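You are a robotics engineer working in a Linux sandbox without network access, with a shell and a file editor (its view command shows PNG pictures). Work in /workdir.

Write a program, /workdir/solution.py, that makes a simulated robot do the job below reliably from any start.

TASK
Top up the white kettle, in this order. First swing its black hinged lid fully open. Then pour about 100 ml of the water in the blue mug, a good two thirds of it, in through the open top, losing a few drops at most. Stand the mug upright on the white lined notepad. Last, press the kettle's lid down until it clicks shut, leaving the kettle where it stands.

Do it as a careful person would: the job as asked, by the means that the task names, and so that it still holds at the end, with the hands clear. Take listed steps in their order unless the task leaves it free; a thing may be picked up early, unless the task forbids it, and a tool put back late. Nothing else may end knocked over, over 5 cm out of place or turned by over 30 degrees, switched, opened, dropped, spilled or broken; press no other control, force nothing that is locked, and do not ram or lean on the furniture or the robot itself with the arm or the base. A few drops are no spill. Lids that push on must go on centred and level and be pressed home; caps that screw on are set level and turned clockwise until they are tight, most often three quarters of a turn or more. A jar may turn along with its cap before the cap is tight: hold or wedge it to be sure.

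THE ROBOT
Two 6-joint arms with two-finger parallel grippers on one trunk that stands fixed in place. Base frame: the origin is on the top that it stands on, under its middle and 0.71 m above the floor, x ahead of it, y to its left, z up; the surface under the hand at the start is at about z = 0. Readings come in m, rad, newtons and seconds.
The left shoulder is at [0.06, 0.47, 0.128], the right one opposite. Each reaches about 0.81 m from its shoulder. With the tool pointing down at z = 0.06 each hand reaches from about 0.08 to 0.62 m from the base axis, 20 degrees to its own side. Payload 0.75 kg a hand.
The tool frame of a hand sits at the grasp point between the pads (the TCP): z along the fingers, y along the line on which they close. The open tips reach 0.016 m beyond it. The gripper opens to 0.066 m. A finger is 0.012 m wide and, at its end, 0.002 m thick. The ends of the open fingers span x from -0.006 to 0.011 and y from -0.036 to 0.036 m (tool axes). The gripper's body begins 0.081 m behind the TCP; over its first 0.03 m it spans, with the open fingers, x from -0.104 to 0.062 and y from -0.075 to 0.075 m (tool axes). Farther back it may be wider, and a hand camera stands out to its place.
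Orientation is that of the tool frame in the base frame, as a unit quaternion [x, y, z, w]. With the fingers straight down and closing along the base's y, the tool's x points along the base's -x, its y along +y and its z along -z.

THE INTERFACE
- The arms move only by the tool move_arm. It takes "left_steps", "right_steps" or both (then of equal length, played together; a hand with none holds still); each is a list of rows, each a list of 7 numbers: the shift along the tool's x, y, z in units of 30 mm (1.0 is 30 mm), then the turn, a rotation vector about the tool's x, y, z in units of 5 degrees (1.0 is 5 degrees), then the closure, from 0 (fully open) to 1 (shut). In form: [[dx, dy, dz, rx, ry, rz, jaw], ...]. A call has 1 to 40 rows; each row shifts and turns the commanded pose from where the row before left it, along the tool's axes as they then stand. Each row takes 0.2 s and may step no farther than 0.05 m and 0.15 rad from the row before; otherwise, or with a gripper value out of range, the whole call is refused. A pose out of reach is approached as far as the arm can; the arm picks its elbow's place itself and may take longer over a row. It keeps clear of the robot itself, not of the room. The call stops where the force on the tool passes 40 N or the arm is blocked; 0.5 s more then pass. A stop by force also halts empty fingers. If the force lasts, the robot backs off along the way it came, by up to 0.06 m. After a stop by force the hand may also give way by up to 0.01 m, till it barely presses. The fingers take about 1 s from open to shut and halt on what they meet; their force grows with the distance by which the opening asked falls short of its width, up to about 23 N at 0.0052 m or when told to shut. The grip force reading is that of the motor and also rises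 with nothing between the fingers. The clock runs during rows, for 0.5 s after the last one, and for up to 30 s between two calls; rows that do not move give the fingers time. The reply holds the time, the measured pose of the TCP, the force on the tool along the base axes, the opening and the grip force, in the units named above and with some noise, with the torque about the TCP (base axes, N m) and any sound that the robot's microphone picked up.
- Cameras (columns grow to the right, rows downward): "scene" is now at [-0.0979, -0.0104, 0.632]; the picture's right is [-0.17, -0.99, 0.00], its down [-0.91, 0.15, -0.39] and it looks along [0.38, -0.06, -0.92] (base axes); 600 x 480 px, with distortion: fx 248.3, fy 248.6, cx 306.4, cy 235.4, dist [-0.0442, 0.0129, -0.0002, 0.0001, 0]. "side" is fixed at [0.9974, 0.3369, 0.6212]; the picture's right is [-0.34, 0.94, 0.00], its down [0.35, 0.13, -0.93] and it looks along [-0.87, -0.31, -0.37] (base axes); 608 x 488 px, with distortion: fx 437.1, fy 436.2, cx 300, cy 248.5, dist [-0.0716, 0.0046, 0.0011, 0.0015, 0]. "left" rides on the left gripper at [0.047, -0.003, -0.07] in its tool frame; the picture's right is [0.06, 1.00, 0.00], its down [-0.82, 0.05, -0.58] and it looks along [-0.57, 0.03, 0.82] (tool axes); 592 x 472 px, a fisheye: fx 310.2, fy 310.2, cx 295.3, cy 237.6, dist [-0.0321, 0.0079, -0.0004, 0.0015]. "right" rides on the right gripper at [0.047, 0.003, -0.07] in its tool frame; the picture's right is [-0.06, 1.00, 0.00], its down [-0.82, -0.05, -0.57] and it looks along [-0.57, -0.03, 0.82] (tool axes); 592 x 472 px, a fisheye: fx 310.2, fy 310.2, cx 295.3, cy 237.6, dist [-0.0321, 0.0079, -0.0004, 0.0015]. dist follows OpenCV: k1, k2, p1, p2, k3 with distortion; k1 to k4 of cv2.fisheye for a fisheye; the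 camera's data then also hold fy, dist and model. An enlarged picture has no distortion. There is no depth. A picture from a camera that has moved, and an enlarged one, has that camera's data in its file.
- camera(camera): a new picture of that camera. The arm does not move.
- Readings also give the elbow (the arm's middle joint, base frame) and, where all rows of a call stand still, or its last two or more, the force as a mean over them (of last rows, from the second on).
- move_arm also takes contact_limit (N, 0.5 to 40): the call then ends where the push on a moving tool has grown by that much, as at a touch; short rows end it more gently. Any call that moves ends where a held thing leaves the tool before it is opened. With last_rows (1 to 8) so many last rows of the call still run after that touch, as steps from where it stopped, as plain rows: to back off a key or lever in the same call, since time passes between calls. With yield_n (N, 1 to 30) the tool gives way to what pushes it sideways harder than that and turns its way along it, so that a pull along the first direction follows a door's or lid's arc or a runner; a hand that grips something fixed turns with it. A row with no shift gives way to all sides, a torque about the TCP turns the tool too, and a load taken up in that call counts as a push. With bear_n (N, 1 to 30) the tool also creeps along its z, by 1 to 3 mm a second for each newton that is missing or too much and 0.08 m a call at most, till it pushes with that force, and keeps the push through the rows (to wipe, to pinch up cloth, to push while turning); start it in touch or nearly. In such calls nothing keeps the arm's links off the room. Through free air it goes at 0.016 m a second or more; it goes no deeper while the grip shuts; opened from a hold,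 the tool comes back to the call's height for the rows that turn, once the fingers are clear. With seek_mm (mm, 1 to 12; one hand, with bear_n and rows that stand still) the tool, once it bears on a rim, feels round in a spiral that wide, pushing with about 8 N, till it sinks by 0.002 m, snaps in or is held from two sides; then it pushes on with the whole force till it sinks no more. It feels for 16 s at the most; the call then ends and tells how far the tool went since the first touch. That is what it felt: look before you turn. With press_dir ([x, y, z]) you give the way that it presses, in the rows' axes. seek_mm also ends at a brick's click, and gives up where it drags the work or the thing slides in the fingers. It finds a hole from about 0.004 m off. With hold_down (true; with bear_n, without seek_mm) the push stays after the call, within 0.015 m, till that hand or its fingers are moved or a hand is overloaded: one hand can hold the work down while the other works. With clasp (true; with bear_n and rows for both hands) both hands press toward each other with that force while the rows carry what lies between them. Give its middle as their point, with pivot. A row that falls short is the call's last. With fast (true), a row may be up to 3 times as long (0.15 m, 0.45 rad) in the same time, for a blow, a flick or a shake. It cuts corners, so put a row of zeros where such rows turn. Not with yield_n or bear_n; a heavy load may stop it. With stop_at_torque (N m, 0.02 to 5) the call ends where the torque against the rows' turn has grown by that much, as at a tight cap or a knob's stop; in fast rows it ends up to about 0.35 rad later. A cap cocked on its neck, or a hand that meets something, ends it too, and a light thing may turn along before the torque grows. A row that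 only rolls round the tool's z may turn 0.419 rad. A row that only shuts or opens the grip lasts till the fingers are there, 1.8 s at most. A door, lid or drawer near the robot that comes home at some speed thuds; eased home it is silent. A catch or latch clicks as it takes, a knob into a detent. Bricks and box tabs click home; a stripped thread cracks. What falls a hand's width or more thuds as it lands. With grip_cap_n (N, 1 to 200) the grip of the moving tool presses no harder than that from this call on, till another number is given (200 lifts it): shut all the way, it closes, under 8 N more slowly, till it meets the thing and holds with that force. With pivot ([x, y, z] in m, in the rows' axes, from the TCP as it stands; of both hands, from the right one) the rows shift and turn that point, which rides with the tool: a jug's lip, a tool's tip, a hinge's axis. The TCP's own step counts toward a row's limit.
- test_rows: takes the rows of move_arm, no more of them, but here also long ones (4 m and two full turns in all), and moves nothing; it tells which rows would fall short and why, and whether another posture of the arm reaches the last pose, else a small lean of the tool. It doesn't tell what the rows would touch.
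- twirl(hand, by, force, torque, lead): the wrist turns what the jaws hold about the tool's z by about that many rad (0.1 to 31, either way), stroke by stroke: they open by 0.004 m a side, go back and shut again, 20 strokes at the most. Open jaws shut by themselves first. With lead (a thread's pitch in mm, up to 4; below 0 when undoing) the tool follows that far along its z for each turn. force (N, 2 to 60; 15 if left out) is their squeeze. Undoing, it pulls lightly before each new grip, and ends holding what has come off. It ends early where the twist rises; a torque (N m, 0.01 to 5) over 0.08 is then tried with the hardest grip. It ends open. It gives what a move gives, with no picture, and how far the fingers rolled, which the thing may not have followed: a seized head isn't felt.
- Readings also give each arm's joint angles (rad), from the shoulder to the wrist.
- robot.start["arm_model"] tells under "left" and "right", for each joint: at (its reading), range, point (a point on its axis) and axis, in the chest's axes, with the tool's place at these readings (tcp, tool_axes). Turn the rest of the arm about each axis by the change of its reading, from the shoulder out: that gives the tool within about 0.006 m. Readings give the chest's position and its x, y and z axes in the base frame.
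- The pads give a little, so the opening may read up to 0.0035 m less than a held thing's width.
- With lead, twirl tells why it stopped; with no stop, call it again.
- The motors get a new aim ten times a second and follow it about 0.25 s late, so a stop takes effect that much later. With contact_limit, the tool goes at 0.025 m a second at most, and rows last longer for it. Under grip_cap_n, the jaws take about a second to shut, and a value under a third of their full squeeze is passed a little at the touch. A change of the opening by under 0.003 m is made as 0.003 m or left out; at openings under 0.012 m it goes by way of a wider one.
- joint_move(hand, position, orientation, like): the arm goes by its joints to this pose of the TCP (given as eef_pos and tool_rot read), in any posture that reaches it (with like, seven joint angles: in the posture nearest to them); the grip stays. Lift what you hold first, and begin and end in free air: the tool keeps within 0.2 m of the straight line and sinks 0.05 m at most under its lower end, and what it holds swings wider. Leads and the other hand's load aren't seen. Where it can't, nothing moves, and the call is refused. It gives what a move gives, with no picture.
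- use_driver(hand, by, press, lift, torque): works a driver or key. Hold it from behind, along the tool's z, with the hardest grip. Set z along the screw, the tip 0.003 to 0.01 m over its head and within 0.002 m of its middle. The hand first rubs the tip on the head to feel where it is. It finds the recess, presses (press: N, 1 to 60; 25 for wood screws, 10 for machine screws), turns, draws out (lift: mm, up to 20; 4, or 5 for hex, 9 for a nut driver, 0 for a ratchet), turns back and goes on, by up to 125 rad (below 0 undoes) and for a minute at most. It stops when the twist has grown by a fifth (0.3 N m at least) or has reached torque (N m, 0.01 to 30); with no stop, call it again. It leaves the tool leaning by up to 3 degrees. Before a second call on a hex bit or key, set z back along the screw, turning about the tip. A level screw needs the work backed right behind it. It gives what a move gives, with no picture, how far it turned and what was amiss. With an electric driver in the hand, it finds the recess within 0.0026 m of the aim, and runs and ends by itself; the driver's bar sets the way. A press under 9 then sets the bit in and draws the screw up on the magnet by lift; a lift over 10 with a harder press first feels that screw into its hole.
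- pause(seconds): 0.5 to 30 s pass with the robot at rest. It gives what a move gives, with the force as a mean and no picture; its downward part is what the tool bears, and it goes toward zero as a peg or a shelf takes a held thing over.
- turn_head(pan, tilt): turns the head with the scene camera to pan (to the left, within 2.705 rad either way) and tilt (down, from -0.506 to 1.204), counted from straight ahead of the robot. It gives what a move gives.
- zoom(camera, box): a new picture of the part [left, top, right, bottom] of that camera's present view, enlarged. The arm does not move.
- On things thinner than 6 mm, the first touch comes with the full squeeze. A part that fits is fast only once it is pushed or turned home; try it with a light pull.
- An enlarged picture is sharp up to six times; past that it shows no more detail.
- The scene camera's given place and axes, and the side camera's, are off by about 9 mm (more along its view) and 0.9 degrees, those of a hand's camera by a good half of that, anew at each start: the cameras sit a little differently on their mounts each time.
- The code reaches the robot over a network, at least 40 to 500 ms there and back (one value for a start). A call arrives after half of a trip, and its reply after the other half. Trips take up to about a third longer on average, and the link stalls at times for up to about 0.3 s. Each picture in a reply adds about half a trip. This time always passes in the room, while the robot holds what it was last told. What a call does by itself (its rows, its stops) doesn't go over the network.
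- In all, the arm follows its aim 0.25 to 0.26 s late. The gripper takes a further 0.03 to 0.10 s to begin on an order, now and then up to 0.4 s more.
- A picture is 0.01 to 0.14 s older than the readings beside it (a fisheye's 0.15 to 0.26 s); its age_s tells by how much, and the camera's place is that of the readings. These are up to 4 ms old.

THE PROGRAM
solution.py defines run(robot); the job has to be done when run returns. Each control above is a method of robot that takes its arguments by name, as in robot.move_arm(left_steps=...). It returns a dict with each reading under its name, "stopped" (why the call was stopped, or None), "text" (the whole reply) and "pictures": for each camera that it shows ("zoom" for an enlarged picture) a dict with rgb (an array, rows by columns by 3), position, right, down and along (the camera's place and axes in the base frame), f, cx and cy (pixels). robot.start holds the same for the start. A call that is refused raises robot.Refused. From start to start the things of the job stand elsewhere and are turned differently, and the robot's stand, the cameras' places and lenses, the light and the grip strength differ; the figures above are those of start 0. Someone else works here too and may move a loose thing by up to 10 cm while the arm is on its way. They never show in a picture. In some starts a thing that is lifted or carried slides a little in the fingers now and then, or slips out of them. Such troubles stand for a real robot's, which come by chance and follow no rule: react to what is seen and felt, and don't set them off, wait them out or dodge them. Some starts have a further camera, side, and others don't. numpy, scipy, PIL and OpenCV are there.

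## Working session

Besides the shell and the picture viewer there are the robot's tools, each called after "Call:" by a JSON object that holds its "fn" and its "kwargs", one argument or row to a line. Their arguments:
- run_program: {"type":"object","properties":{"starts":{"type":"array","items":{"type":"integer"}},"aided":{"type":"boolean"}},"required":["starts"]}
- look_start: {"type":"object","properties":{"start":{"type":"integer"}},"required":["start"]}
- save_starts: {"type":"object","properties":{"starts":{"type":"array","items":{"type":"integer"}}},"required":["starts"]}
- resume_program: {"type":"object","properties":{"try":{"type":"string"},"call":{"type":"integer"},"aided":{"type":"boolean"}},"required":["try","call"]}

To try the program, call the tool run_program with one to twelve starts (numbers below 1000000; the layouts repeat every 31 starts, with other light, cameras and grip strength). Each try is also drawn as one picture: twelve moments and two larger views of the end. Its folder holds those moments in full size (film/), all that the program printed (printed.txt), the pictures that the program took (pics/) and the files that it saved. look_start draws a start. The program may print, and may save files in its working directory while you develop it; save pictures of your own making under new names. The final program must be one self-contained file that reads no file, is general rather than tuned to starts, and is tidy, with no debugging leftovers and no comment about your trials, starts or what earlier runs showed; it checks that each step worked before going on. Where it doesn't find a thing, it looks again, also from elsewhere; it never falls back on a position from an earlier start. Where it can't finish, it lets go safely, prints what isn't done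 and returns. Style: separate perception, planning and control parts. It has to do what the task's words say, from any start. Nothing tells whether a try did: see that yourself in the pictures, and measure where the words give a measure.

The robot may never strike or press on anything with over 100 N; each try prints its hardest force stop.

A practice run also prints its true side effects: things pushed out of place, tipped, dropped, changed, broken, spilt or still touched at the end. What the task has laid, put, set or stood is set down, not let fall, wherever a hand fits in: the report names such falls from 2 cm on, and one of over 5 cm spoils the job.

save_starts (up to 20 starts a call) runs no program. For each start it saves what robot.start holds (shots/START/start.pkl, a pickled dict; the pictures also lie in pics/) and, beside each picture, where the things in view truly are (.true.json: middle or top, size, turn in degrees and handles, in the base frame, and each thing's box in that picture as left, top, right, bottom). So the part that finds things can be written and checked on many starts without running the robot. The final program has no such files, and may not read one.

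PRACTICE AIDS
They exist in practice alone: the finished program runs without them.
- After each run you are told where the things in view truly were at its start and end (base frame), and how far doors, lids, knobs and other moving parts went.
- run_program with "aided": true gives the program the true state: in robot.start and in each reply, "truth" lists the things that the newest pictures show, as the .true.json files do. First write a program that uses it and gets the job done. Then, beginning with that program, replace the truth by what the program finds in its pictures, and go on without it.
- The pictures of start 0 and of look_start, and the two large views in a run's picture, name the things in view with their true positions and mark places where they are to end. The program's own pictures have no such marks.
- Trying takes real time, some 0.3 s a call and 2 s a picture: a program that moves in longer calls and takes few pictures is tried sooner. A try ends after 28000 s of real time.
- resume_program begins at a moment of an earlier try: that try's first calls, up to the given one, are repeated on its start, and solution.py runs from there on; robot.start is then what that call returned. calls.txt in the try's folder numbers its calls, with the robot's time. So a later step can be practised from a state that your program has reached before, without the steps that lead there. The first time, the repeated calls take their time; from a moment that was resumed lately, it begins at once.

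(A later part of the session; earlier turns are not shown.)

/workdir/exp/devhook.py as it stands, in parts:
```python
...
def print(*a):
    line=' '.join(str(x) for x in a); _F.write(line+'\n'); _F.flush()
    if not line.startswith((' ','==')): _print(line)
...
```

```bash
cd /workdir && cat src/f_plans.py src/g_control.py
```

```text
# =====================================================================================
# Planning: where to look from, how to swing the lid, and how to hold, tip and stand the mug
# =====================================================================================

PLUMB = spin(Y, np.pi)  # turns a frame's z downward
AJAR = 0.04  # the fingers' gap on the way to a grip
KNOB_CONTACT = np.array([0.0045, 0, 0.009])  # where the pads meet the knob, in the tool's frame
STAND_OFF = 0.07
HIGH_LIFT = CLUTTER_TOP + 0.035
PINCH = 0.042  # how far the fingers reach down the mug's wall: deep, but clear of the water
LOOK_AXIS = unit(np.array([0, -0.3, 1]))  # a hand camera's line of sight that passes over its fingers


def backed_off(tool, way=STAND_OFF):
    return tool @ pose(-np.asarray(way)[..., None] * Z)


def merit(value, least, ample):
    """1 for an ample margin, falling to 0 at the least one; under that, minus infinity."""
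    return np.where(value >= least, np.sqrt(np.clip((value - least) / (ample - least), 0, 1)), -np.inf)


def combinations(*choices):
    return np.array([grid.ravel() for grid in np.meshgrid(*choices, indexing="ij")])


def spots_round(centre, radius, step=0.015):
    line = np.arange(-(radius // step), radius // step + 1) * step
    offsets = combinations(line, line, [0]).T
    return centre + offsets[radius_of(offsets) <= radius]


def path_merit(shoulder, tools, room, fingers, finger_room=None):
    """Rates paths of tool poses (the last stacking axis) for the joints' freedom and the arm's clearance."""
    joints = joints_along(shoulder, tools)
    score = merit(freedom(joints).min(-1), 0.02, 0.3)
    able = np.isfinite(score)
    score[able] += merit(room.clearance(arm_balls(shoulder, joints[able], fingers[:0])).min(-1), 0.012, 0.03)
    score[able] += 0.3 * merit((finger_room or room).clearance(carry_balls(tools[able], fingers)).min(-1), 0.002, 0.012)
    return score


def vantage(shoulder, mount, target, posture, room, shun=()):
    """Joints near a posture from which the hand's camera has a good view of a point, or None.

    shun lists earlier vantages: a wrist bent otherwise tells more about the joints' offsets."""
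    rng = np.random.default_rng(len(shun))
    joints = posture + rng.normal(size=(60000, 6)) * [0.25, 0.35, 0.45, 0.6, 0.6, 1.3]
    joints = joints[freedom(joints) > 0.1]
    cameras = tool_at(shoulder, joints) @ mount
    local = carry(inverse(cameras), target)
    away = np.linalg.norm(local, axis=1)
    good = (away > 0.19) & (away < 0.3) & (unit(local) @ LOOK_AXIS > 0.96) & (cameras[:, 2, 3] - target[2] > 0.6 * away)
    joints = joints[good][room.clearance(arm_balls(shoulder, joints[good], finger_balls(OPEN))) > 0.05]
    if not len(joints):
        return None
    cost = np.linalg.norm((joints - posture) * [1, 1, 1, 0.7, 0.7, 0.3], axis=1)
    for other in shun:
        cost -= 1.5 * np.minimum(np.linalg.norm((joints - other)[:, 3:] * [1, 1, 0.5], axis=1), 1.0)
    return joints[np.argmin(cost)]


class Swing:
    """A way to hold the lid's knob: a bearing round it, and the tool's lean with the lid shut and open."""

    def __init__(self, turn, shut_lean, open_lean):
        self.turn, self.shut_lean, self.open_lean = turn, shut_lean, open_lean

    def tool(self, kettle, angle):
        lean = self.shut_lean + (self.open_lean - self.shut_lean) * angle / LID_OPEN
        return kettle @ lid_at(angle) @ pose(KNOB) @ spin(Z, self.turn) @ spin(Y, lean) @ PLUMB @ pose(-KNOB_CONTACT)


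def plan_swing(shoulder, room):
    """The score of one arm's best swing of the lid, and that swing."""
    leans = np.arange(-90, 91, 10) * DEG
    choices = combinations(all_round(24), leans, leans)
    turn, shut, opened = choices = choices[:, np.abs(choices[1] - choices[2]) < 51 * DEG]
    angles = np.array([0, 0, 0.25, 0.5, 0.75, 1, 1]) * LID_OPEN
    tools = backed_off(Swing(*choices[..., None]).tool(room.kettle, angles), np.array([1, 0, 0, 0, 0, 0, 1]) * STAND_OFF)
    score = path_merit(shoulder, tools, room.but(lid=angles), finger_balls(AJAR))
    score -= 0.3 * np.abs(opened - shut) + 0.4 * np.maximum(np.abs(opened), np.abs(shut)) ** 2 + 0.2 * np.abs(np.sin(turn))
    best = np.argmax(score)
    return score[best], Swing(*choices[:, best])


def rim_grip(side, flip):
    """The tool's pose, in the mug's frame, that pinches its wall from above at this bearing."""
    return spin(Z, side) @ pose([0.0365, 0, MUG_HEIGHT - PINCH]) @ spin(Z, flip * np.pi / 2) @ PLUMB @ pose([-0.005, 0, -0.016])


GRIPS = rim_grip(*combinations(np.arange(50, 311, 20) * DEG, [1, -1]))  # all clear of the handle


def holds_well(grip):
    """Whether the fingers still reach well down the mug's wall, and about along it."""
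    return MUG_HEIGHT - carry(grip, 0.016 * Z)[2] > PINCH / 2 and tilt_of(grip) > 165 * DEG


def held_balls(grip):
    return np.r_[finger_balls(0.004), carry_balls(inverse(grip), WHOLE_MUG_BALLS)]


def standing_merit(shoulder, mugs, grips, room):
    """Rates grips for taking or leaving a mug that stands at a pose; both may be stacks."""
    tools = pose(np.array([0, LIFT, HIGH_LIFT])[:, None] * Z) @ (mugs @ grips)[..., None, :, :]
    room = room.but(mug=None)
    score = path_merit(shoulder, tools, room, finger_balls(AJAR), room.but(floor=None))
    return score + merit(room.but(floor=None).clearance(carry_balls(mugs, WHOLE_MUG_BALLS)), -1, 0.03)


def elbow_room(mugs, table):
    """How far standing mugs are from the clutter on the table."""
    return (table.margin(carry(mugs, WHOLE_MUG_BALLS[:, :3])) - WHOLE_MUG_BALLS[:, 3]).min(-1)


def hover(stand, table):
    """The mug's pose in the air over a stand: low, unless there is clutter close by."""
    return pose((LIFT if elbow_room(stand, table) > 0.008 else HIGH_LIFT) * Z) @ stand


def free_stands(spots, room, margin):
    """The mug's poses on these spots, turned every way, that leave a margin round it."""
    mugs = pose(spots[:, None], all_round(18)[:, None] * Z).reshape(-1, 4, 4)
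    return mugs[room.but(mug=None, floor=None).clearance(carry_balls(mugs, WHOLE_MUG_BALLS)) > margin]


class Pour:
    """A way to tip the mug: over which bearing of its rim, and toward which bearing of the kettle.

    The lip stays short of the mouth's middle, and aside from the standing lid."""

    def __init__(self, lip, way, short, aside):
        self.lip, self.way, self.short, self.aside = lip, way, np.asarray(short), np.asarray(aside)

    def mug(self, kettle, tilt):
        """The mug's pose at a tilt, with its wall just clear of the kettle's rim."""
        height = np.minimum(0.018 / np.sin(tilt) + (0.058 - self.short) / np.tan(tilt), MUG_HEIGHT * np.cos(tilt) + 0.018)
        lip = (KETTLE_HEIGHT + height)[..., None] * Z - self.short[..., None] * heading(self.way) - self.aside[..., None] * X
        upright = pose([-MUG_RADIUS, 0, -MUG_HEIGHT]) @ spin(Z, -self.lip)
        return kettle @ pose(lip) @ spin(Z, self.way) @ spin(Y, tilt) @ upright


def plan_pour(shoulder, grip, room, first_tilt):
    """The score of the best pour with this grip, and that pour. The lip lies well away from the fingers."""
    ways = np.r_[np.arange(70, 111, 10), np.arange(250, 291, 10)] * DEG
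    askew, way, short, aside = combinations(np.arange(-90, 91, 15) * DEG, ways, [0.012, 0, -0.01], [0.012, 0.02])
    choices = np.array([bearing(grip[:3, 3]) + np.pi + askew, way, short, aside])
    mugs = Pour(*choices[..., None]).mug(room.kettle, np.linspace(first_tilt, 78 * DEG, 4))
    room = room.but(mug=None)
    score = path_merit(shoulder, mugs @ grip, room, finger_balls(0.004))
    able = np.isfinite(score)
    score[able] += merit(room.clearance(carry_balls(mugs[able], MUG_BALLS)).min(-1), 0.008, 0.018)
    score[able] += 0.5 * merit(room.clearance(carry_balls(mugs[able], MUG_HANDLE_BALLS)).min(-1), 0.012, 0.03)
    landing = (0.008 - short[:, None]) * heading(way) - aside[:, None] * X
    score += 0.5 * np.cos(askew) - 30 * radius_of(landing)
    best = np.argmax(score)
    return score[best], Pour(*choices[:, best])


def plan_entry(shoulder, tool, room, tool_balls):
    """Joints a little off a tight pose, with more room round them, from which it is reached in a line."""
    shifts = combinations(*[np.linspace(-0.045, 0.045, 7)] * 2, [0, 0.015, 0.03]).T
    joints = joints_along(shoulder, pose(np.linspace(0, 1, 5)[:, None] * shifts[:, None]) @ tool)
    clear = room.clearance(arm_balls(shoulder, joints, tool_balls))
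    sound = (clear.min(1) > clear[:, 0] - 0.002) & (freedom(joints).min(1) >= np.minimum(freedom(joints[:, 0]), 0.08))
    return joints[np.argmax(np.where(sound, np.minimum(clear[:, -1], 0.04) - 0.15 * np.linalg.norm(shifts, axis=1), -1)), -1]


# =====================================================================================
# Control: the arms and the cameras
# =====================================================================================

REST = np.array([0, -0.335, 1.587, 0, 1.9, 0])
# Each joint sags with the levers (m) of the hand and of the mug, and trails its aim by a friction that grows with them.
HAND_SAG, MUG_SAG = np.array([[0, 2.63, 1.5, 4.25, 1.22, 0], [0, 1.14, 0.41, 2.93, 2.11, 0]]) * DEG
FRICTION, LOAD_FRICTION = np.array([[0.13, 0.30, 0.31, 0.12, 0.09, 0.17], [0, 1.54, 0.28, 1.43, 1.19, 0]]) * DEG
BRISK, CARRYING, SLOW, CREEPING = (0.03, 0.12), (0.016, 0.07), (0.01, 0.05), (0.004, 0.025)  # m and rad a row


class Hitch(Exception):
    """A step has gone otherwise than planned."""


class Lost(Hitch):
    """A thing has been sought from all sides, in vain."""


class Arm:
    """Moves one arm along paths of its true joint angles, making up for friction and sag."""

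    def __init__(self, robot, survey, hand):
        self.robot, self.survey, self.hand = robot, survey, hand
        self.gap = OPEN
        self.take_over()

    shoulder = property(lambda self: self.survey.shoulder(self.hand))
    read = property(lambda self: self.survey.read[self.hand])
    joints = property(lambda self: self.survey.joints(self.hand))
    tool = property(lambda self: self.survey.tool(self.hand))
    holds_mug = property(lambda self: self.survey.holder == self.hand)

    def take_over(self):
        """Starts afresh from where the arm is; so does the robot after a stop."""
        self.aim = tool_at(SHOULDER[self.hand], self.read - self.slack(self.joints)[0])
        self.push, self.trim, self.arrivals = np.zeros(6), np.zeros(6), 0

    def tool_balls(self):
        return held_balls(self.survey.grip()) if self.holds_mug else finger_balls(self.gap)

    def send(self, rows, **options):
        rows = np.c_[rows, np.full(len(rows), 1 - self.gap / OPEN)]
        for first in range(0, len(rows), 40):
            reply = self.robot.move_arm(**{self.hand + "_steps": rows[first:first + 40].tolist()}, **options)
            self.survey.take_readings(reply)
            if reply["stopped"]:
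                self.take_over()
                raise Hitch(f"the {self.hand} arm was stopped: {reply['stopped']}")

    def slack(self, joints):
        """By how much each joint sags, and by how much it trails its aim, in these postures."""
        tools = tool_at(self.shoulder, joints[..., None, :] + 1e-4 * np.eye(7, 6))
        heights = carry(tools, [-0.12 * Z, 0.03 * Z])[..., 2]
        hand, mug = np.moveaxis(heights[..., 6:, :] - heights[..., :6, :], -1, 0) / 1e-4
        mug = mug * self.holds_mug
        return HAND_SAG * hand + MUG_SAG * mug, FRICTION + LOAD_FRICTION * np.abs(hand + 0.25 * mug)

    def leads(self, joints):
        """How far the aims must lead the joints along a path. The trim fades as a joint goes on or turns back."""
        sag, friction = self.slack(joints)
        leads = []
        for change, band in zip(np.diff(joints, axis=0, prepend=joints[:1]), friction):
            push = np.clip(self.push + change / (0.1 * DEG), -1, 1)
            self.trim = self.trim * np.exp(-np.abs(change) / (15 * DEG) - 0.4 * np.abs(push - self.push))
            self.push = push
            leads.append(band * push + self.trim)
        return leads - sag

    def move(self, waypoints, pace, touching=False):
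        """Goes through joint waypoints. In free air, it learns from what it misses by."""
        joints = between(np.r_[[self.joints], np.reshape(waypoints, (-1, 6))], 20)
        reads = joints - self.survey.part((self.hand, "joints"))
        aimed = reads + self.leads(joints)
        aims = paced(np.r_[[self.aim], tool_at(SHOULDER[self.hand], aimed)], pace)
        steps = inverse(aims[:-1]) @ aims[1:]
        self.aim = aims[-1]
        self.send(np.r_[np.c_[steps[:, :3, 3] / 0.03, turn_of(steps) / (5 * DEG)], np.zeros((1, 6))])
        miss = wrap(self.read - reads[-1])
        apart, turned = distance(self.tool, tool_at(self.shoulder, joints[-1]))
        if apart > 0.04 or turned > 0.2:
            raise Hitch(f"the {self.hand} arm did not get where it was sent")
        if not touching:
            self.arrivals += 1
            share = max(1 / (self.arrivals + 1), 0.2)
            self.aim = tool_at(SHOULDER[self.hand], aimed[-1] + share * miss)
            self.trim = np.clip(self.trim - (1 - share) * miss * np.abs(self.push), -0.7 * DEG, 0.7 * DEG)

    def follow(self, tools, pace, touching=False):
        """Goes through tool poses that lie close together."""
        joints = np.unwrap(np.r_[[self.joints], joints_for(self.shoulder, np.reshape(tools, (-1, 4, 4)))], axis=0)[1:]
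        if freedom(joints).min() < min(-0.15, freedom(self.joints)):
            raise Hitch(f"the way is out of the {self.hand} arm's reach")
        self.move(joints, pace, touching)

    def slide(self, tool, pace, touching=False):
        """Goes to a tool pose in a straight line."""
        self.follow(nudged(self.tool, np.linspace(0, 1, 7)[1:, None] * difference(self.tool, tool)), pace, touching)

    def settle(self, tool, within=0.002):
        for _ in range(4):
            apart, turned = distance(self.tool, tool)
            if apart < within and turned < 0.5 * DEG:
                return
            self.follow(tool, SLOW)

    def route(self, start, goal, room):
        """Joint waypoints between two postures, round the obstacles."""
        route = plan_route(self.shoulder, start, goal, room, self.tool_balls(), self.survey.grip() if self.holds_mug else None)
        if route is None:
            raise Hitch(f"the {self.hand} arm has no free route")
        return route[1:]

    def travel(self, joints, room):
        self.move(self.route(self.joints, joints, room), CARRYING if self.holds_mug else BRISK)

    def set_fingers(self, gap, force=200):
        """Opens or shuts the fingers, and returns the gap at which they stop."""
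        self.gap = gap
        self.send(np.zeros((3, 6)), grip_cap_n=force)
        return self.survey.gap[self.hand]


def paced(poses, pace):
    """Evenly spaced poses along a dense path, none farther from the last than a row of this pace."""
    steps = difference(poses[:-1], poses[1:])
    lengths = np.maximum(np.linalg.norm(steps[:, :3], axis=1) / pace[0], np.linalg.norm(steps[:, 3:], axis=1) / pace[1])
    marks = np.r_[0, np.cumsum(lengths + 1e-9)]
    places = np.interp(np.linspace(0, marks[-1], int(marks[-1]) + 2), marks, np.arange(len(poses)))
    legs = np.minimum(places.astype(int), len(steps) - 1)
    return np.array([nudged(poses[leg], (place - leg) * steps[leg]) for leg, place in zip(legs, places)])


class Eyes:
    """Takes pictures and wraps them for the survey."""

    def __init__(self, robot, survey):
        self.robot, self.survey = robot, survey
        self.lens = survey.view("scene", robot.start["pictures"]["scene"])

    def look(self, camera):
        view = self.survey.view(camera, self.robot.camera(camera=camera)["pictures"][camera])
        if camera == "scene":
            self.lens = view
        return view

    def aim_head(self, pan, tilt):
        self.robot.turn_head(pan=pan, tilt=tilt)
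        return self.look("scene")

    def close_up(self, name):
        """An enlarged picture of a thing from the scene camera."""
        self.lens.pose = self.lens.camera(self.survey.state)
        middle = carry(self.survey.place(name), MIDDLE[name] * 0.8)
        half = self.lens.focal[0] * (0.1 if name == "mug" else 0.19) / np.linalg.norm(middle - self.lens.eye) + 15
        centre = np.clip(self.lens.project(middle), half, self.lens.size - 1 - half)
        reply = self.robot.zoom(camera="scene", box=np.r_[centre - half, centre + half].round(1).tolist())
        return self.survey.view("scene", reply["pictures"]["zoom"])
```

```bash
cd /workdir && sed -n 1,270p src/h_job.py
```

```text
# =====================================================================================
# The job
# =====================================================================================

WANTED = 100.0  # ml
EMPTY = 0.0015  # fingers that shut closer than this hold nothing
POURING = (0.02, 2.4 * DEG)
LAGGING_TILT = 4 * DEG  # the flow dies down a little before the water is level with the lip
WORK_AREA = spots_round(np.array([0.25, -0.08, 0]), 0.52)
HEAD_AIMS = [(-0.3, 1.12), (-0.8, 1.2), (0.3, 1.0)]


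class Job:
    def __init__(self, robot):
        self.survey = Survey(robot.start)
        self.eyes = Eyes(robot, self.survey)
        self.arms = {hand: Arm(robot, self.survey, hand) for hand in HANDS}
        self.table = Table()
        self.missed = {"kettle", "mug", "pad"}  # the things that have to be sought
        self.vantages = {hand: [] for hand in HANDS}
        self.ways_out = {}  # for each hand that is close to something, the pose to back out to
        self.water_at_first = self.water = None
        self.tipped_to = None
        for hand in HANDS:
            self.survey.observe_fingers(self.survey.view(hand, robot.start["pictures"][hand]))

    # ----- keeping track of things -----

    def room(self, hand, other_at_rest=False):
        survey, other = self.survey, self.arms[HANDS[hand == "left"]]
        known = {name: survey.place(name) for name in survey.anchors}
        room = Room(known.get("kettle"), survey.lid, known.get("mug"), rods_of(other.shoulder, REST if other_at_rest else other.joints))
        return room.but(mug=None, table=self.table) if survey.holder == hand else room

    def map_table(self):
        survey, view = self.survey, self.eyes.look("scene")
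        survey.mask(view, "table")
        self.table.learn(view, None if survey.holder else survey.place("mug"), survey.place("pad"))

    def seek(self, view, name):
        """Seeks a thing in a picture: near where it was, and then anywhere."""
        survey, areas = self.survey, [WORK_AREA]
        if name in survey.anchors:
            areas.insert(0, spots_round(survey.place(name)[:3, 3], 0.14))
        lids = [survey.lid, LID_OPEN * (survey.lid < 0.5)] if name == "kettle" else [survey.lid]
        return any(survey.find(view, name, spots, lids) for spots in areas)

    def locate(self, name):
        """Finds a thing anew with the scene camera, or else from other head poses and with the hands."""
        if any(self.seek(self.eyes.aim_head(*aim), name) for aim in HEAD_AIMS):
            self.survey.observe(self.eyes.close_up(name), name)
            return
        self.eyes.aim_head(*HEAD_AIMS[0])
        for arm in self.arms.values():
            overlook = vantage(arm.shoulder, self.survey.mount(arm.hand), np.array([0.25, 0, 0.2]) + 0.3 * arm.shoulder * Y,
                               REST, self.room(arm.hand).but(floor=0.31))
            if overlook is not None and not arm.holds_mug:
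                self.use(arm).travel(overlook, self.room(arm.hand))
                if self.seek(self.eyes.look(arm.hand), name):
                    return
        raise Lost(f"the {name} is not to be seen")

    def note_loss(self):
        """Tells whether the fingers that held the mug have shut on nothing. A low hand must then rise from it."""
        survey, arm = self.survey, self.arms.get(self.survey.holder)
        if arm is None or survey.gap[arm.hand] > EMPTY:
            return False
        survey.leave_mug(0.0)
        self.missed.add("mug")
        if arm.tool[2, 3] < KETTLE_HEIGHT:
            self.ways_out[arm.hand] = [pose(STAND_OFF * Z) @ arm.tool]
        return True

    def take_stock(self):
        """Gets the hands out of the way and makes sure of where everything is."""
        survey = self.survey
        self.note_loss()
        for arm in self.arms.values():
            self.back_out(arm)
        for name in ("kettle", "mug", "pad"):
            if name not in survey.anchors:
                self.locate(name)
            elif name != "mug" or not survey.holder:
                view = self.eyes.close_up(name)
                doubted = name in self.missed or survey.in_sight(view, name)
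                if not survey.observe(view, name) and doubted and not self.seek(self.eyes.look("scene"), name):
                    self.clear_away()
                    self.locate(name)
            self.missed.discard(name)
        self.map_table()

    def confirm(self, name, *cameras):
        """Makes sure that a thing, unless it is hidden, is where it is supposed to be. Returns the last picture."""
        survey, in_sight = self.survey, False
        for camera in cameras:
            view = self.eyes.close_up(name) if camera == "scene" else self.eyes.look(camera)
            if survey.observe(view, name) or survey.observe_loosely(view, name):
                return view
            in_sight |= survey.in_sight(view, name)
        if in_sight:
            self.missed.add(name)
            raise Hitch(f"the {name} is not where it was")
        return view

    def view_from(self, arm, name, posture):
        """Takes a hand's camera to a new vantage of a thing. Tells whether there was one."""
        room, target = self.room(arm.hand), carry(self.survey.place(name), MIDDLE[name])
        joints = vantage(arm.shoulder, self.survey.mount(arm.hand), target, posture, room, self.vantages[arm.hand][-3:])
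        if joints is not None:
            arm.gap = OPEN
            arm.travel(joints, room)
            self.vantages[arm.hand].append(joints)
        return joints is not None

    def study_kettle(self, arm, tools):
        """Looks at the kettle from near these poses of the tool, which also shows up the arm's errors there."""
        for tool in tools:
            if self.view_from(arm, "kettle", joints_for(arm.shoulder, tool)):
                self.confirm("kettle", arm.hand, "scene")

    # ----- coming and going -----

    def back_out(self, arm):
        if arm.hand in self.ways_out:
            if not arm.holds_mug and EMPTY < self.survey.gap[arm.hand] and arm.gap < AJAR:
                arm.set_fingers(AJAR)
            for tool in self.ways_out.pop(arm.hand):
                arm.slide(tool, SLOW)

    def park(self, arm):
        self.back_out(arm)
        if np.abs(arm.joints - REST).max() > 0.15:
            arm.travel(REST, self.room(arm.hand))

    def use(self, arm):
        for other in self.arms.values():
            if other is not arm:
                self.park(other)
        return arm

    def close_in(self, arm, name, grasp):
        """Brings the open fingers to grasp(the thing's pose), looking at it again on the way."""
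        survey = self.survey
        arm.gap = AJAR
        arm.travel(joints_for(arm.shoulder, backed_off(grasp(survey.place(name)))), self.room(arm.hand))
        for way in (0.045, 0.0):
            self.confirm(name, arm.hand, "scene")
            goal = grasp(survey.place(name))
            self.ways_out[arm.hand] = [backed_off(goal)]
            arm.slide(backed_off(goal, way + 0.004), SLOW)
        arm.settle(goal)

    # ----- the lid -----

    def take_knob(self):
        """Picks an arm and a swing, and pinches the lid's knob."""
        def plan(hand):
            return plan_swing(self.arms[hand].shoulder, self.room(hand, other_at_rest=True))

        self.free_hands()
        scores = {hand: plan(hand)[0] + 0.2 * bool(self.vantages[hand]) for hand in HANDS}
        arm = self.use(self.arms[max(scores, key=scores.get)])
        survey, swing = self.survey, plan(arm.hand)[1]
        if np.isfinite(scores[arm.hand]):
            ends = [LID_OPEN - survey.lid, survey.lid][len(self.vantages[arm.hand]) >= 2:]
            self.study_kettle(arm, [backed_off(swing.tool(survey.place("kettle"), angle)) for angle in ends])
        score, swing = plan(arm.hand)
        if not np.isfinite(score):
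            raise Hitch("no hand reaches the lid's knob")
        self.close_in(arm, "kettle", lambda kettle: swing.tool(kettle, survey.lid))
        if not 0.015 < arm.set_fingers(0, force=12) < 0.03:
            raise Hitch("the fingers missed the lid's knob")
        return arm, swing

    def swing_lid(self, arm, swing, angle):
        survey = self.survey
        kettle, first = survey.place("kettle"), survey.lid
        try:
            arm.follow(swing.tool(kettle, np.linspace(first, angle, 15)[1:]), (0.006, 0.05), touching=True)
        finally:
            survey.lid = np.clip(angle, 0, LID_OPEN)
            self.ways_out[arm.hand] = [backed_off(arm.tool)]

    def see_lid(self, *views):
        """Reads the lid's angle from pictures. Tells whether they show it."""
        survey = self.survey
        for view in views:
            survey.mask(view, "kettle")
        angle = lid_angle_seen(views, survey.place("kettle"), survey.lid)
        if angle is not None:
            survey.lid = LID_OPEN if angle > LID_OPEN - 5 * DEG else angle
            survey.clicked &= angle == 0
        return angle is not None

    def check_lid(self):
        self.see_lid(self.confirm("kettle", "scene"))

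    def leave_knob(self, arm):
        """Lets go of the knob, and sees how the lid then stands."""
        self.survey.loosen("kettle", on_table(0.005, 3))
        self.back_out(arm)
        if not self.see_lid(self.confirm("kettle", arm.hand, "scene"), self.eyes.close_up("kettle")):
            self.park(arm)
            self.check_lid()

    def open_lid(self):
        if self.survey.lid < LID_OPEN:
            arm, swing = self.take_knob()
            self.swing_lid(arm, swing, LID_OPEN + 1.5 * DEG)
            self.leave_knob(arm)
        if self.survey.lid < LID_OPEN:
            raise Hitch("the lid is not fully open")

    def shut_lid(self):
        survey = self.survey
        if survey.lid > 0 or not survey.clicked:
            arm, swing = self.take_knob()
            kettle, survey.clicked = survey.place("kettle"), False
            self.swing_lid(arm, swing, 2 * DEG)
            survey.lid = 0.0
            for depth in np.linspace(0.001, 0.016, 7):
                if not survey.clicked:
                    arm.follow(pose(-depth * Z) @ swing.tool(kettle, 0.0), CREEPING, touching=True)
            self.leave_knob(arm)
        if survey.lid > 0 or not survey.clicked:
            raise Hitch("the lid has not clicked shut")

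    # ----- the mug -----

    def check_grip(self, arm):
        """Sees how the mug sits in the fingers now, and returns the picture."""
        if self.note_loss():
            raise Hitch("the mug has left the fingers")
        view = self.eyes.look(arm.hand)
        for extent in (1, 2, 4, 5):
            self.survey.allow_slip(extent)
            if self.survey.observe(view, "mug"):
                return view
        raise Hitch("the mug is not to be made out in the fingers")

    def check_hold(self, arm):
        """Sets the mug down, to be taken afresh, if it has slid far in the fingers."""
        self.check_grip(arm)
        if not holds_well(self.survey.grip()):
            self.free_hands()
            raise Hitch("the mug has slid too far in the fingers")

    def take_mug(self, arm, rate):
        """Takes hold of the mug by the grip that is best to take and that rate() likes best for what follows."""
        survey = self.survey

        def best_grip():
            score = standing_merit(arm.shoulder, survey.place("mug"), GRIPS, self.room(arm.hand)) + rate()
            score -= 0.03 * np.abs(joints_for(arm.shoulder, survey.place("mug") @ GRIPS)[:, 5])
            if not np.isfinite(score.max()):
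                raise Hitch(f"the {arm.hand} hand has no good grip on the mug")
            return GRIPS[np.argmax(score)]

        self.map_table()
        if self.view_from(arm, "mug", joints_for(arm.shoulder, survey.place("mug") @ backed_off(best_grip(), 0.15))):
            if not survey.find(self.eyes.look(arm.hand), "mug", spots_round(survey.place("mug")[:3, 3], 0.035)):
                self.confirm("mug", "scene")
        grip = best_grip()
        self.close_in(arm, "mug", lambda mug: mug @ grip)
        if not EMPTY < arm.set_fingers(0) < 0.012:
            raise Hitch("the fingers missed the mug's wall")
        stand = survey.place("mug")
        survey.take_mug(arm.hand)
        self.check_grip(arm)
        self.ways_out[arm.hand] = [hover(stand, self.table) @ survey.grip()]
```

```bash
cd /workdir && sed -n 271,530p src/h_job.py
```

```text
    def carry_mug(self, arm, joints):
        """Takes the held mug to a posture. The route is planned before any lift, to keep its time in the air short."""
        lift = self.ways_out.get(arm.hand)
        route = arm.route(joints_for(arm.shoulder, lift[-1]) if lift else arm.joints, joints, self.room(arm.hand))
        if lift:
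            self.back_out(arm)
            self.check_hold(arm)
        arm.move(route, CARRYING)

    def bring_over(self, arm, stand):
        self.carry_mug(arm, joints_for(arm.shoulder, hover(stand, self.table) @ self.survey.grip()))

    def stand_merit(self, arm, mugs):
        """Rates poses for setting down the held mug."""
        grip = self.survey.grip()
        turn = np.abs(joints_for(arm.shoulder, mugs @ grip)[:, 5] - arm.joints[5])
        roomy = np.minimum(elbow_room(mugs, self.table), 0.02)
        return standing_merit(arm.shoulder, mugs, grip, self.room(arm.hand)) - 0.05 * turn + 30 * roomy

    def set_down(self, arm, stand, check=None):
        """Stands the held mug at stand(), which check() may correct on the way, and lets go."""
        survey = self.survey
        self.bring_over(arm, stand())
        self.check_grip(arm)
        if check:
            check()
        goal = stand() @ survey.grip()
        self.ways_out[arm.hand] = [hover(stand(), self.table) @ survey.grip()]
        arm.slide(pose(0.02 * Z) @ goal, SLOW)
        arm.slide(pose(0.008 * Z) @ goal, CREEPING)
        for height in np.arange(0.003, -0.02, -0.003):
            arm.follow(pose(height * Z) @ goal, CREEPING, touching=True)
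            if arm.tool[2, 3] - goal[2, 3] - height > 0.0035:
                break
        else:
            raise Hitch("the mug has found nothing to stand on")
        survey.leave_mug(stand()[2, 3])
        self.ways_out[arm.hand] = [backed_off(arm.tool)]
        self.back_out(arm)
        self.confirm("mug", arm.hand, "scene")

    def bare_stands(self, *arms):
        """Poses for the mug on roomy spots of bare table that these arms reach, rather near it than far."""
        room = self.room("left", other_at_rest=True).but(mug=None, floor=None)
        spots = spots_round(np.array([0.25, 0, 0]), 0.35, 0.025)
        reach = np.max([radius_of(spots - arm.shoulder) for arm in arms], 0)
        spots = spots[(reach < 0.58) & (self.table.margin(spots) > 0.045)]
        score = np.minimum(room.gaps(spots + 0.06 * Z), 0.11) + 0.5 * np.minimum(self.table.margin(spots), 0.09)
        score -= 0.1 * radius_of(spots - self.survey.place("mug")[:3, 3])
        stands = free_stands(spots[np.argsort(-score)[:20]], room, 0.02)
        return stands[elbow_room(stands, self.table) > -0.005]

    def haven(self, arm):
        """Where the held mug is best set down: on the pad once it has been poured from, or else on bare table."""
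        table = self.bare_stands(arm), 0.0
        for stands, liking in (table, self.pad_stands())[::1 if self.tipped_to is None else -1]:
            score = self.stand_merit(arm, stands) + liking
            if np.isfinite(score).any():
                return stands[np.argmax(score)]
        raise Hitch("there is no spot to stand the mug on")

    def free_hands(self):
        """Sets down a mug that is still held."""
        self.note_loss()
        arm = self.arms.get(self.survey.holder)
        if arm:
            self.back_out(arm)
            stand = self.haven(arm)
            self.set_down(arm, lambda: stand)

    def pass_mug(self, giver, taker, rate):
        """One arm stands the mug where the other has a grip on it that rate() likes."""
        if not giver.holds_mug:
            self.park(taker)
            self.take_mug(giver, lambda: 0.0)
        stands, room = self.bare_stands(giver, taker), self.room(taker.hand, other_at_rest=True)
        score = (standing_merit(taker.shoulder, stands[:, None], GRIPS, room) + rate()).max(1, initial=-np.inf)
        score += self.stand_merit(giver, stands)
        if not np.isfinite(score).any():
            raise Hitch("there is no spot for the mug that both hands reach")
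        self.set_down(giver, lambda: stands[np.argmax(score)])

    def fetch_mug(self, rate_for, prepare):
        """Gets the mug into the hand that can best use it, by rate_for(arm), and returns that arm."""
        survey = self.survey
        rates = {hand: rate_for(arm) for hand, arm in self.arms.items()}
        direct = {hand: (standing_merit(arm.shoulder, survey.place("mug"), GRIPS, self.room(hand, other_at_rest=True)) + rates[hand]).max()
                  if not survey.holder else -np.inf for hand, arm in self.arms.items()}
        hand = max(HANDS, key=lambda hand: max(direct[hand], rates[hand].max() + 1.5))
        if not np.isfinite(rates[hand].max()):
            raise Hitch("neither arm reaches there with the mug")
        arm = self.arms[hand]
        if not np.isfinite(direct[hand]):
            self.pass_mug(self.arms[survey.holder or HANDS[hand == "left"]], arm, lambda: rates[hand])
        prepare(self.use(arm))
        self.take_mug(arm, lambda: rate_for(arm))
        return arm

    # ----- the pour -----

    def ready_tilt(self):
        """A tilt at which nothing flows yet."""
        return min(tilt_holding(self.water or 150) - 7 * DEG, 50 * DEG)

    def pour_plan(self, arm, grip):
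        return plan_pour(arm.shoulder, grip, self.room(arm.hand, other_at_rest=True), self.ready_tilt())

    def gauge(self, arm):
        """Measures the water in the held mug, which is first brought down if it is high in the air."""
        survey = self.survey
        if survey.place("mug")[2, 3] > HIGH_LIFT + 0.02:
            self.bring_over(arm, self.haven(arm))
        for turn in (0, 20, -40):
            if turn:
                self.back_out(arm)
                mug = survey.place("mug")
                arm.slide(standing(mug, mug[2, 3]) @ spin(Z, turn * DEG) @ survey.grip(), SLOW)
            water = water_seen(self.check_grip(arm), survey.place("mug"))
            if water is not None:
                return water
        raise Hitch("the water in the mug is not to be seen")

    def tip(self, arm, pour, last_tilt):
        """Tips the mug over the kettle's mouth as far as last_tilt, and back."""
        survey, ready = self.survey, self.ready_tilt()

        def tool(tilt):
            return pour.mug(survey.place("kettle"), tilt) @ survey.grip()

        self.carry_mug(arm, plan_entry(arm.shoulder, tool(ready), self.room(arm.hand), arm.tool_balls()))
        self.see_lid(self.confirm("kettle", "scene", arm.hand))
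        if survey.lid < LID_OPEN:
            raise Hitch("the lid is no longer open")
        self.check_hold(arm)
        self.ways_out[arm.hand] = [arm.tool]
        arm.slide(tool(ready), CREEPING)
        arm.settle(tool(ready), within=0.003)
        self.ways_out[arm.hand].insert(0, arm.tool)
        self.tipped_to = last_tilt
        arm.follow(tool(np.linspace(ready, last_tilt, 12)[1:]), POURING)
        arm.send(np.zeros((10, 6)))
        self.check_grip(arm)
        self.tipped_to = tilt_of(survey.place("mug"))
        arm.follow(tool(np.linspace(self.tipped_to, ready, 8)[1:]), SLOW)
        arm.send(np.zeros((4, 6)))
        self.back_out(arm)

    def pour_water(self):
        survey = self.survey

        def study(arm):
            scores, pours = zip(*[self.pour_plan(arm, grip) for grip in GRIPS])
            best = np.argmax(scores)
            tilts = np.array([self.ready_tilt(), 70 * DEG])[len(self.vantages[arm.hand]) >= 2:]
            self.study_kettle(arm, pours[best].mug(survey.place("kettle"), tilts) @ GRIPS[best])

        self.open_lid()
        arm = self.arms.get(survey.holder)
        if arm is None or not np.isfinite(self.pour_plan(arm, survey.grip())[0]):
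            arm = self.fetch_mug(lambda arm: np.array([self.pour_plan(arm, grip)[0] for grip in GRIPS]), study)
        for _ in range(4):
            self.water = self.gauge(arm)
            if self.tipped_to is None:
                self.water_at_first = self.water
            rest = max(self.water_at_first - WANTED, 15.0)
            if self.water < rest + 8:
                print(f"poured about {self.water_at_first - self.water:.0f} of {self.water_at_first:.0f} ml")
                return
            lag = LAGGING_TILT if self.tipped_to is None else np.clip(self.tipped_to - tilt_holding(self.water), 0, 8 * DEG)
            score, pour = self.pour_plan(arm, survey.grip())
            if not np.isfinite(score):
                raise Hitch("the kettle's mouth is out of reach with this grip")
            self.tip(arm, pour, tilt_holding(rest) + lag)
        raise Hitch("too little water has left the mug")

    # ----- the pad -----

    def pad_stands(self):
        spots = carry(self.survey.place("pad"), combinations([-0.03, 0, 0.03], [-0.012, 0, 0.012], [PAD_SIZE[2]]).T)
        stands = free_stands(spots, self.room("right", other_at_rest=True).but(other=None), 0.015)
        return stands, -20 * radius_of(stands[:, :3, 3] - self.survey.place("pad")[:3, 3])

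    def mug_on_pad(self):
        foot = carry(inverse(self.survey.place("pad")), self.survey.place("mug")[:3, 3])
        return not self.survey.holder and (np.abs(foot[:2]) < PAD_SIZE[:2] / 2 - 0.036).all()

    def stand_mug(self):
        survey = self.survey
        self.confirm("pad", "scene")
        if self.mug_on_pad():
            return

        def rate(arm):
            stands, central = self.pad_stands()
            room = self.room(arm.hand, other_at_rest=True)
            return (standing_merit(arm.shoulder, stands, GRIPS[:, None], room) + central).max(1, initial=-np.inf)

        arm = self.arms.get(survey.holder)
        if arm is None or not np.isfinite(self.stand_merit(arm, self.pad_stands()[0])).any():
            arm = self.fetch_mug(rate, lambda arm: None)
        stands, central = self.pad_stands()
        on_pad = inverse(survey.place("pad")) @ stands[np.argmax(self.stand_merit(arm, stands) + central)]
        self.set_down(arm, lambda: survey.place("pad") @ on_pad, lambda: self.confirm("pad", "scene", arm.hand))
        self.confirm("pad", arm.hand, "scene")
        if not self.mug_on_pad():
            raise Hitch("the mug does not stand on the pad")

    # ----- the whole -----

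    def clear_away(self):
        for arm in self.arms.values():
            self.park(arm)

    def finish(self):
        """Takes the hands away, and makes sure that the work still holds."""
        self.clear_away()
        self.take_stock()
        self.check_lid()
        self.stand_mug()
        self.shut_lid()
        self.clear_away()

    def let_go(self):
        self.free_hands()
        self.clear_away()


def attempt(job, step, tries=6):
    """Runs a step, taking stock anew after each hitch. Tells whether it got done."""
    hitches = []
    while len(hitches) < tries and sum(isinstance(hitch, Lost) for hitch in hitches) < 2:
        try:
            if hitches:
                job.take_stock()
            step()
            return True
        except Hitch as hitch:
            print(f"{step.__name__}: {hitch}")
            hitches.append(hitch)
    return False


def run(robot):
    job = Job(robot)
    steps = [("find the things", job.take_stock), ("open the lid", job.open_lid), ("pour the water", job.pour_water),
             ("stand the mug on the pad", job.stand_mug), ("shut the lid", job.shut_lid), ("check the work", job.finish)]
    for number, (_, step) in enumerate(steps):
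        if not attempt(job, step):
            attempt(job, job.let_go, tries=2)
            print("Not done: " + ", ".join(name for name, _ in steps[number:]))
            return
    print("Done.")
```

```bash
cd /workdir && cat ed.py && awk 'length>120 {print FILENAME": "FNR": "length}' src/*.py | wc -l && awk 'length>120 {print FILENAME":"FNR": "$0}' src/*.py; python -m pyflakes src/a_geometry.py 2>&1 | head -3; python - <<'E'
import scipy, numpy as np
print(scipy.__version__, np.__version__)
from scipy.spatial.transform import Rotation
print(Rotation.from_rotvec(np.zeros((0,3))).as_matrix().shape)
print(Rotation.from_matrix(np.zeros((0,3,3))).as_rotvec().shape)
E
```

```text
import re
def sub(path,old,new):
    s=open(path).read(); assert s.count(old)==1,(path,old,s.count(old)); open(path,'w').write(s.replace(old,new))
def swap(path,name,new):
    """replace def name (top-level or method) by new text"""
    s=open(path).read(); m=re.search(r'^( *)(def|class) '+name+r'\b.*?\n(?=\n*(?:\Z|(?!\1 )[^\n]))',s,re.S|re.M); assert m,(path,name)
    open(path,'w').write(s[:m.start()]+new.strip('\n')+'\n'+s[m.end():])
29
src/b_solids.py:38:     return corner(np.minimum(wall, np.maximum(spout, np.maximum(p[..., 0], -0.082 - p[..., 0]))), p[..., 2] - KETTLE_HEIGHT)
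src/b_solids.py:65:     mast = np.minimum(from_rod(p, (0, 0, 0.07), (-0.165, 0, 0.58)) - 0.024, corner(radius_of(p) - 0.05, p[..., 2] - 0.075))
src/c_camera.py:24:         self.channels = [(blue - red) / (blue + red + 20) / 0.12, -grey / np.float32(0.17 * np.percentile(grey, 85) + 1)]
src/c_outlines.py:19: MUG_HULLS = [hoops((0.038, 0), (0.04, MUG_HEIGHT)), np.r_[MUG_HANDLE * [1.1, 1, 1] + 0.009 * Y, MUG_HANDLE * [1.1, 1, 1] - 0.009 * Y]]
src/c_outlines.py:25:             np.r_[handle + 0.012 * Y, handle - 0.012 * Y], carry(lid_at(lid_angle), hoops((0.058, 0.195), (0.03, 0.225)))]
src/c_outlines.py:60:         edges.add_arc(BLUE, 0.0382, MUG_HEIGHT - 0.001, rim[outside * np.cos(rim - near) < 0.9], tube=0.001, keep=beside_handle)
src/c_outlines.py:70:         return beside_handle(points, normals) & ((radius_of(rays) > 0.041) | (np.abs(rays[..., 2] - 0.0475) > 0.049)).all(0)
src/c_outlines.py:121:                       keep=lambda p, n: against_light(p, n, mouth_is_dark=False) & ((p[:, 0] < -0.046) | (lid_angle > 0.5)))
src/c_outlines.py:122:         edges.add_handle(DARK, handle, np.linspace(0.0115, 0.0105, len(handle)), lambda p, n: against_light(p, n, 0.005))
src/d_survey.py:30:             self.forget((hand, "joints"), np.array([1.2, 0.5, 0.5, 2.5, 2.5, 2.5]) * DEG, np.repeat([0.1, 0.15], 3) * DEG)
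src/d_survey.py:126:             in_front = name in ("pad", "table") or away.get(other, 0) < away.get(name, 0) or (other == "mug" and self.holder)
src/d_survey.py:185:                 score = (fit.good and fit.count >= 30) * contrast(view, edges_for(view, self.shape(name), fit.pose), fit.pose, 0.003)
src/d_water.py:69:     POINTS = np.stack(np.meshgrid(np.arange(-0.12, 0.62, CELL), np.arange(-0.6, 0.6, CELL), 0, indexing="ij"), -1)[:, :, 0]
src/d_water.py:92:         cells = np.rint((points - self.POINTS[0, 0])[..., :2] / self.CELL).astype(int).clip(0, np.subtract(self.bare.shape, 1))
src/e_room.py:63:     return (np.maximum(apart / 0.04, turned / 0.175) * np.clip((mugs[..., 1:, 2, 3] - LIFT - 0.01) / 0.04, 0, 1)).sum(-1)
src/e_room.py:90:         clear = room.clearance(arm_balls(shoulder, joints, tool_balls)) >= np.minimum((tight + 0.2 * away).min(-1), margin)
src/e_room.py:97:         return np.where(passable(joints, margin).all(-1), length + (0 if grip is None else exposure(mugs_at(joints))), np.inf)
src/f_plans.py:80:     tools = backed_off(Swing(*choices[..., None]).tool(room.kettle, angles), np.array([1, 0, 0, 0, 0, 0, 1]) * STAND_OFF)
src/f_plans.py:82:     score -= 0.3 * np.abs(opened - shut) + 0.4 * np.maximum(np.abs(opened), np.abs(shut)) ** 2 + 0.2 * np.abs(np.sin(turn))
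src/f_plans.py:89:     return spin(Z, side) @ pose([0.0365, 0, MUG_HEIGHT - PINCH]) @ spin(Z, flip * np.pi / 2) @ PLUMB @ pose([-0.005, 0, -0.016])
src/f_plans.py:138:         height = np.minimum(0.018 / np.sin(tilt) + (0.058 - self.short) / np.tan(tilt), MUG_HEIGHT * np.cos(tilt) + 0.018)
src/f_plans.py:139:         lip = (KETTLE_HEIGHT + height)[..., None] * Z - self.short[..., None] * heading(self.way) - self.aside[..., None] * X
src/f_plans.py:167:     return joints[np.argmax(np.where(sound, np.minimum(clear[:, -1], 0.04) - 0.15 * np.linalg.norm(shifts, axis=1), -1)), -1]
src/g_control.py:109:         route = plan_route(self.shoulder, start, goal, room, self.tool_balls(), self.survey.grip() if self.holds_mug else None)
src/h_job.py:32:         room = Room(known.get("kettle"), survey.lid, known.get("mug"), rods_of(other.shoulder, REST if other_at_rest else other.joints))
src/h_job.py:55:             overlook = vantage(arm.shoulder, self.survey.mount(arm.hand), np.array([0.25, 0, 0.2]) + 0.3 * arm.shoulder * Y,
src/h_job.py:358:         direct = {hand: (standing_merit(arm.shoulder, survey.place("mug"), GRIPS, self.room(hand, other_at_rest=True)) + rates[hand]).max()
src/h_job.py:440:             lag = LAGGING_TILT if self.tipped_to is None else np.clip(self.tipped_to - tilt_holding(self.water), 0, 8 * DEG)
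src/h_job.py:517:              ("stand the mug on the pad", job.stand_mug), ("shut the lid", job.shut_lid), ("check the work", job.finish)]
python3.13: No module named pyflakes
1.16.1 2.3.5
(0, 3, 3)
(0, 3)
```

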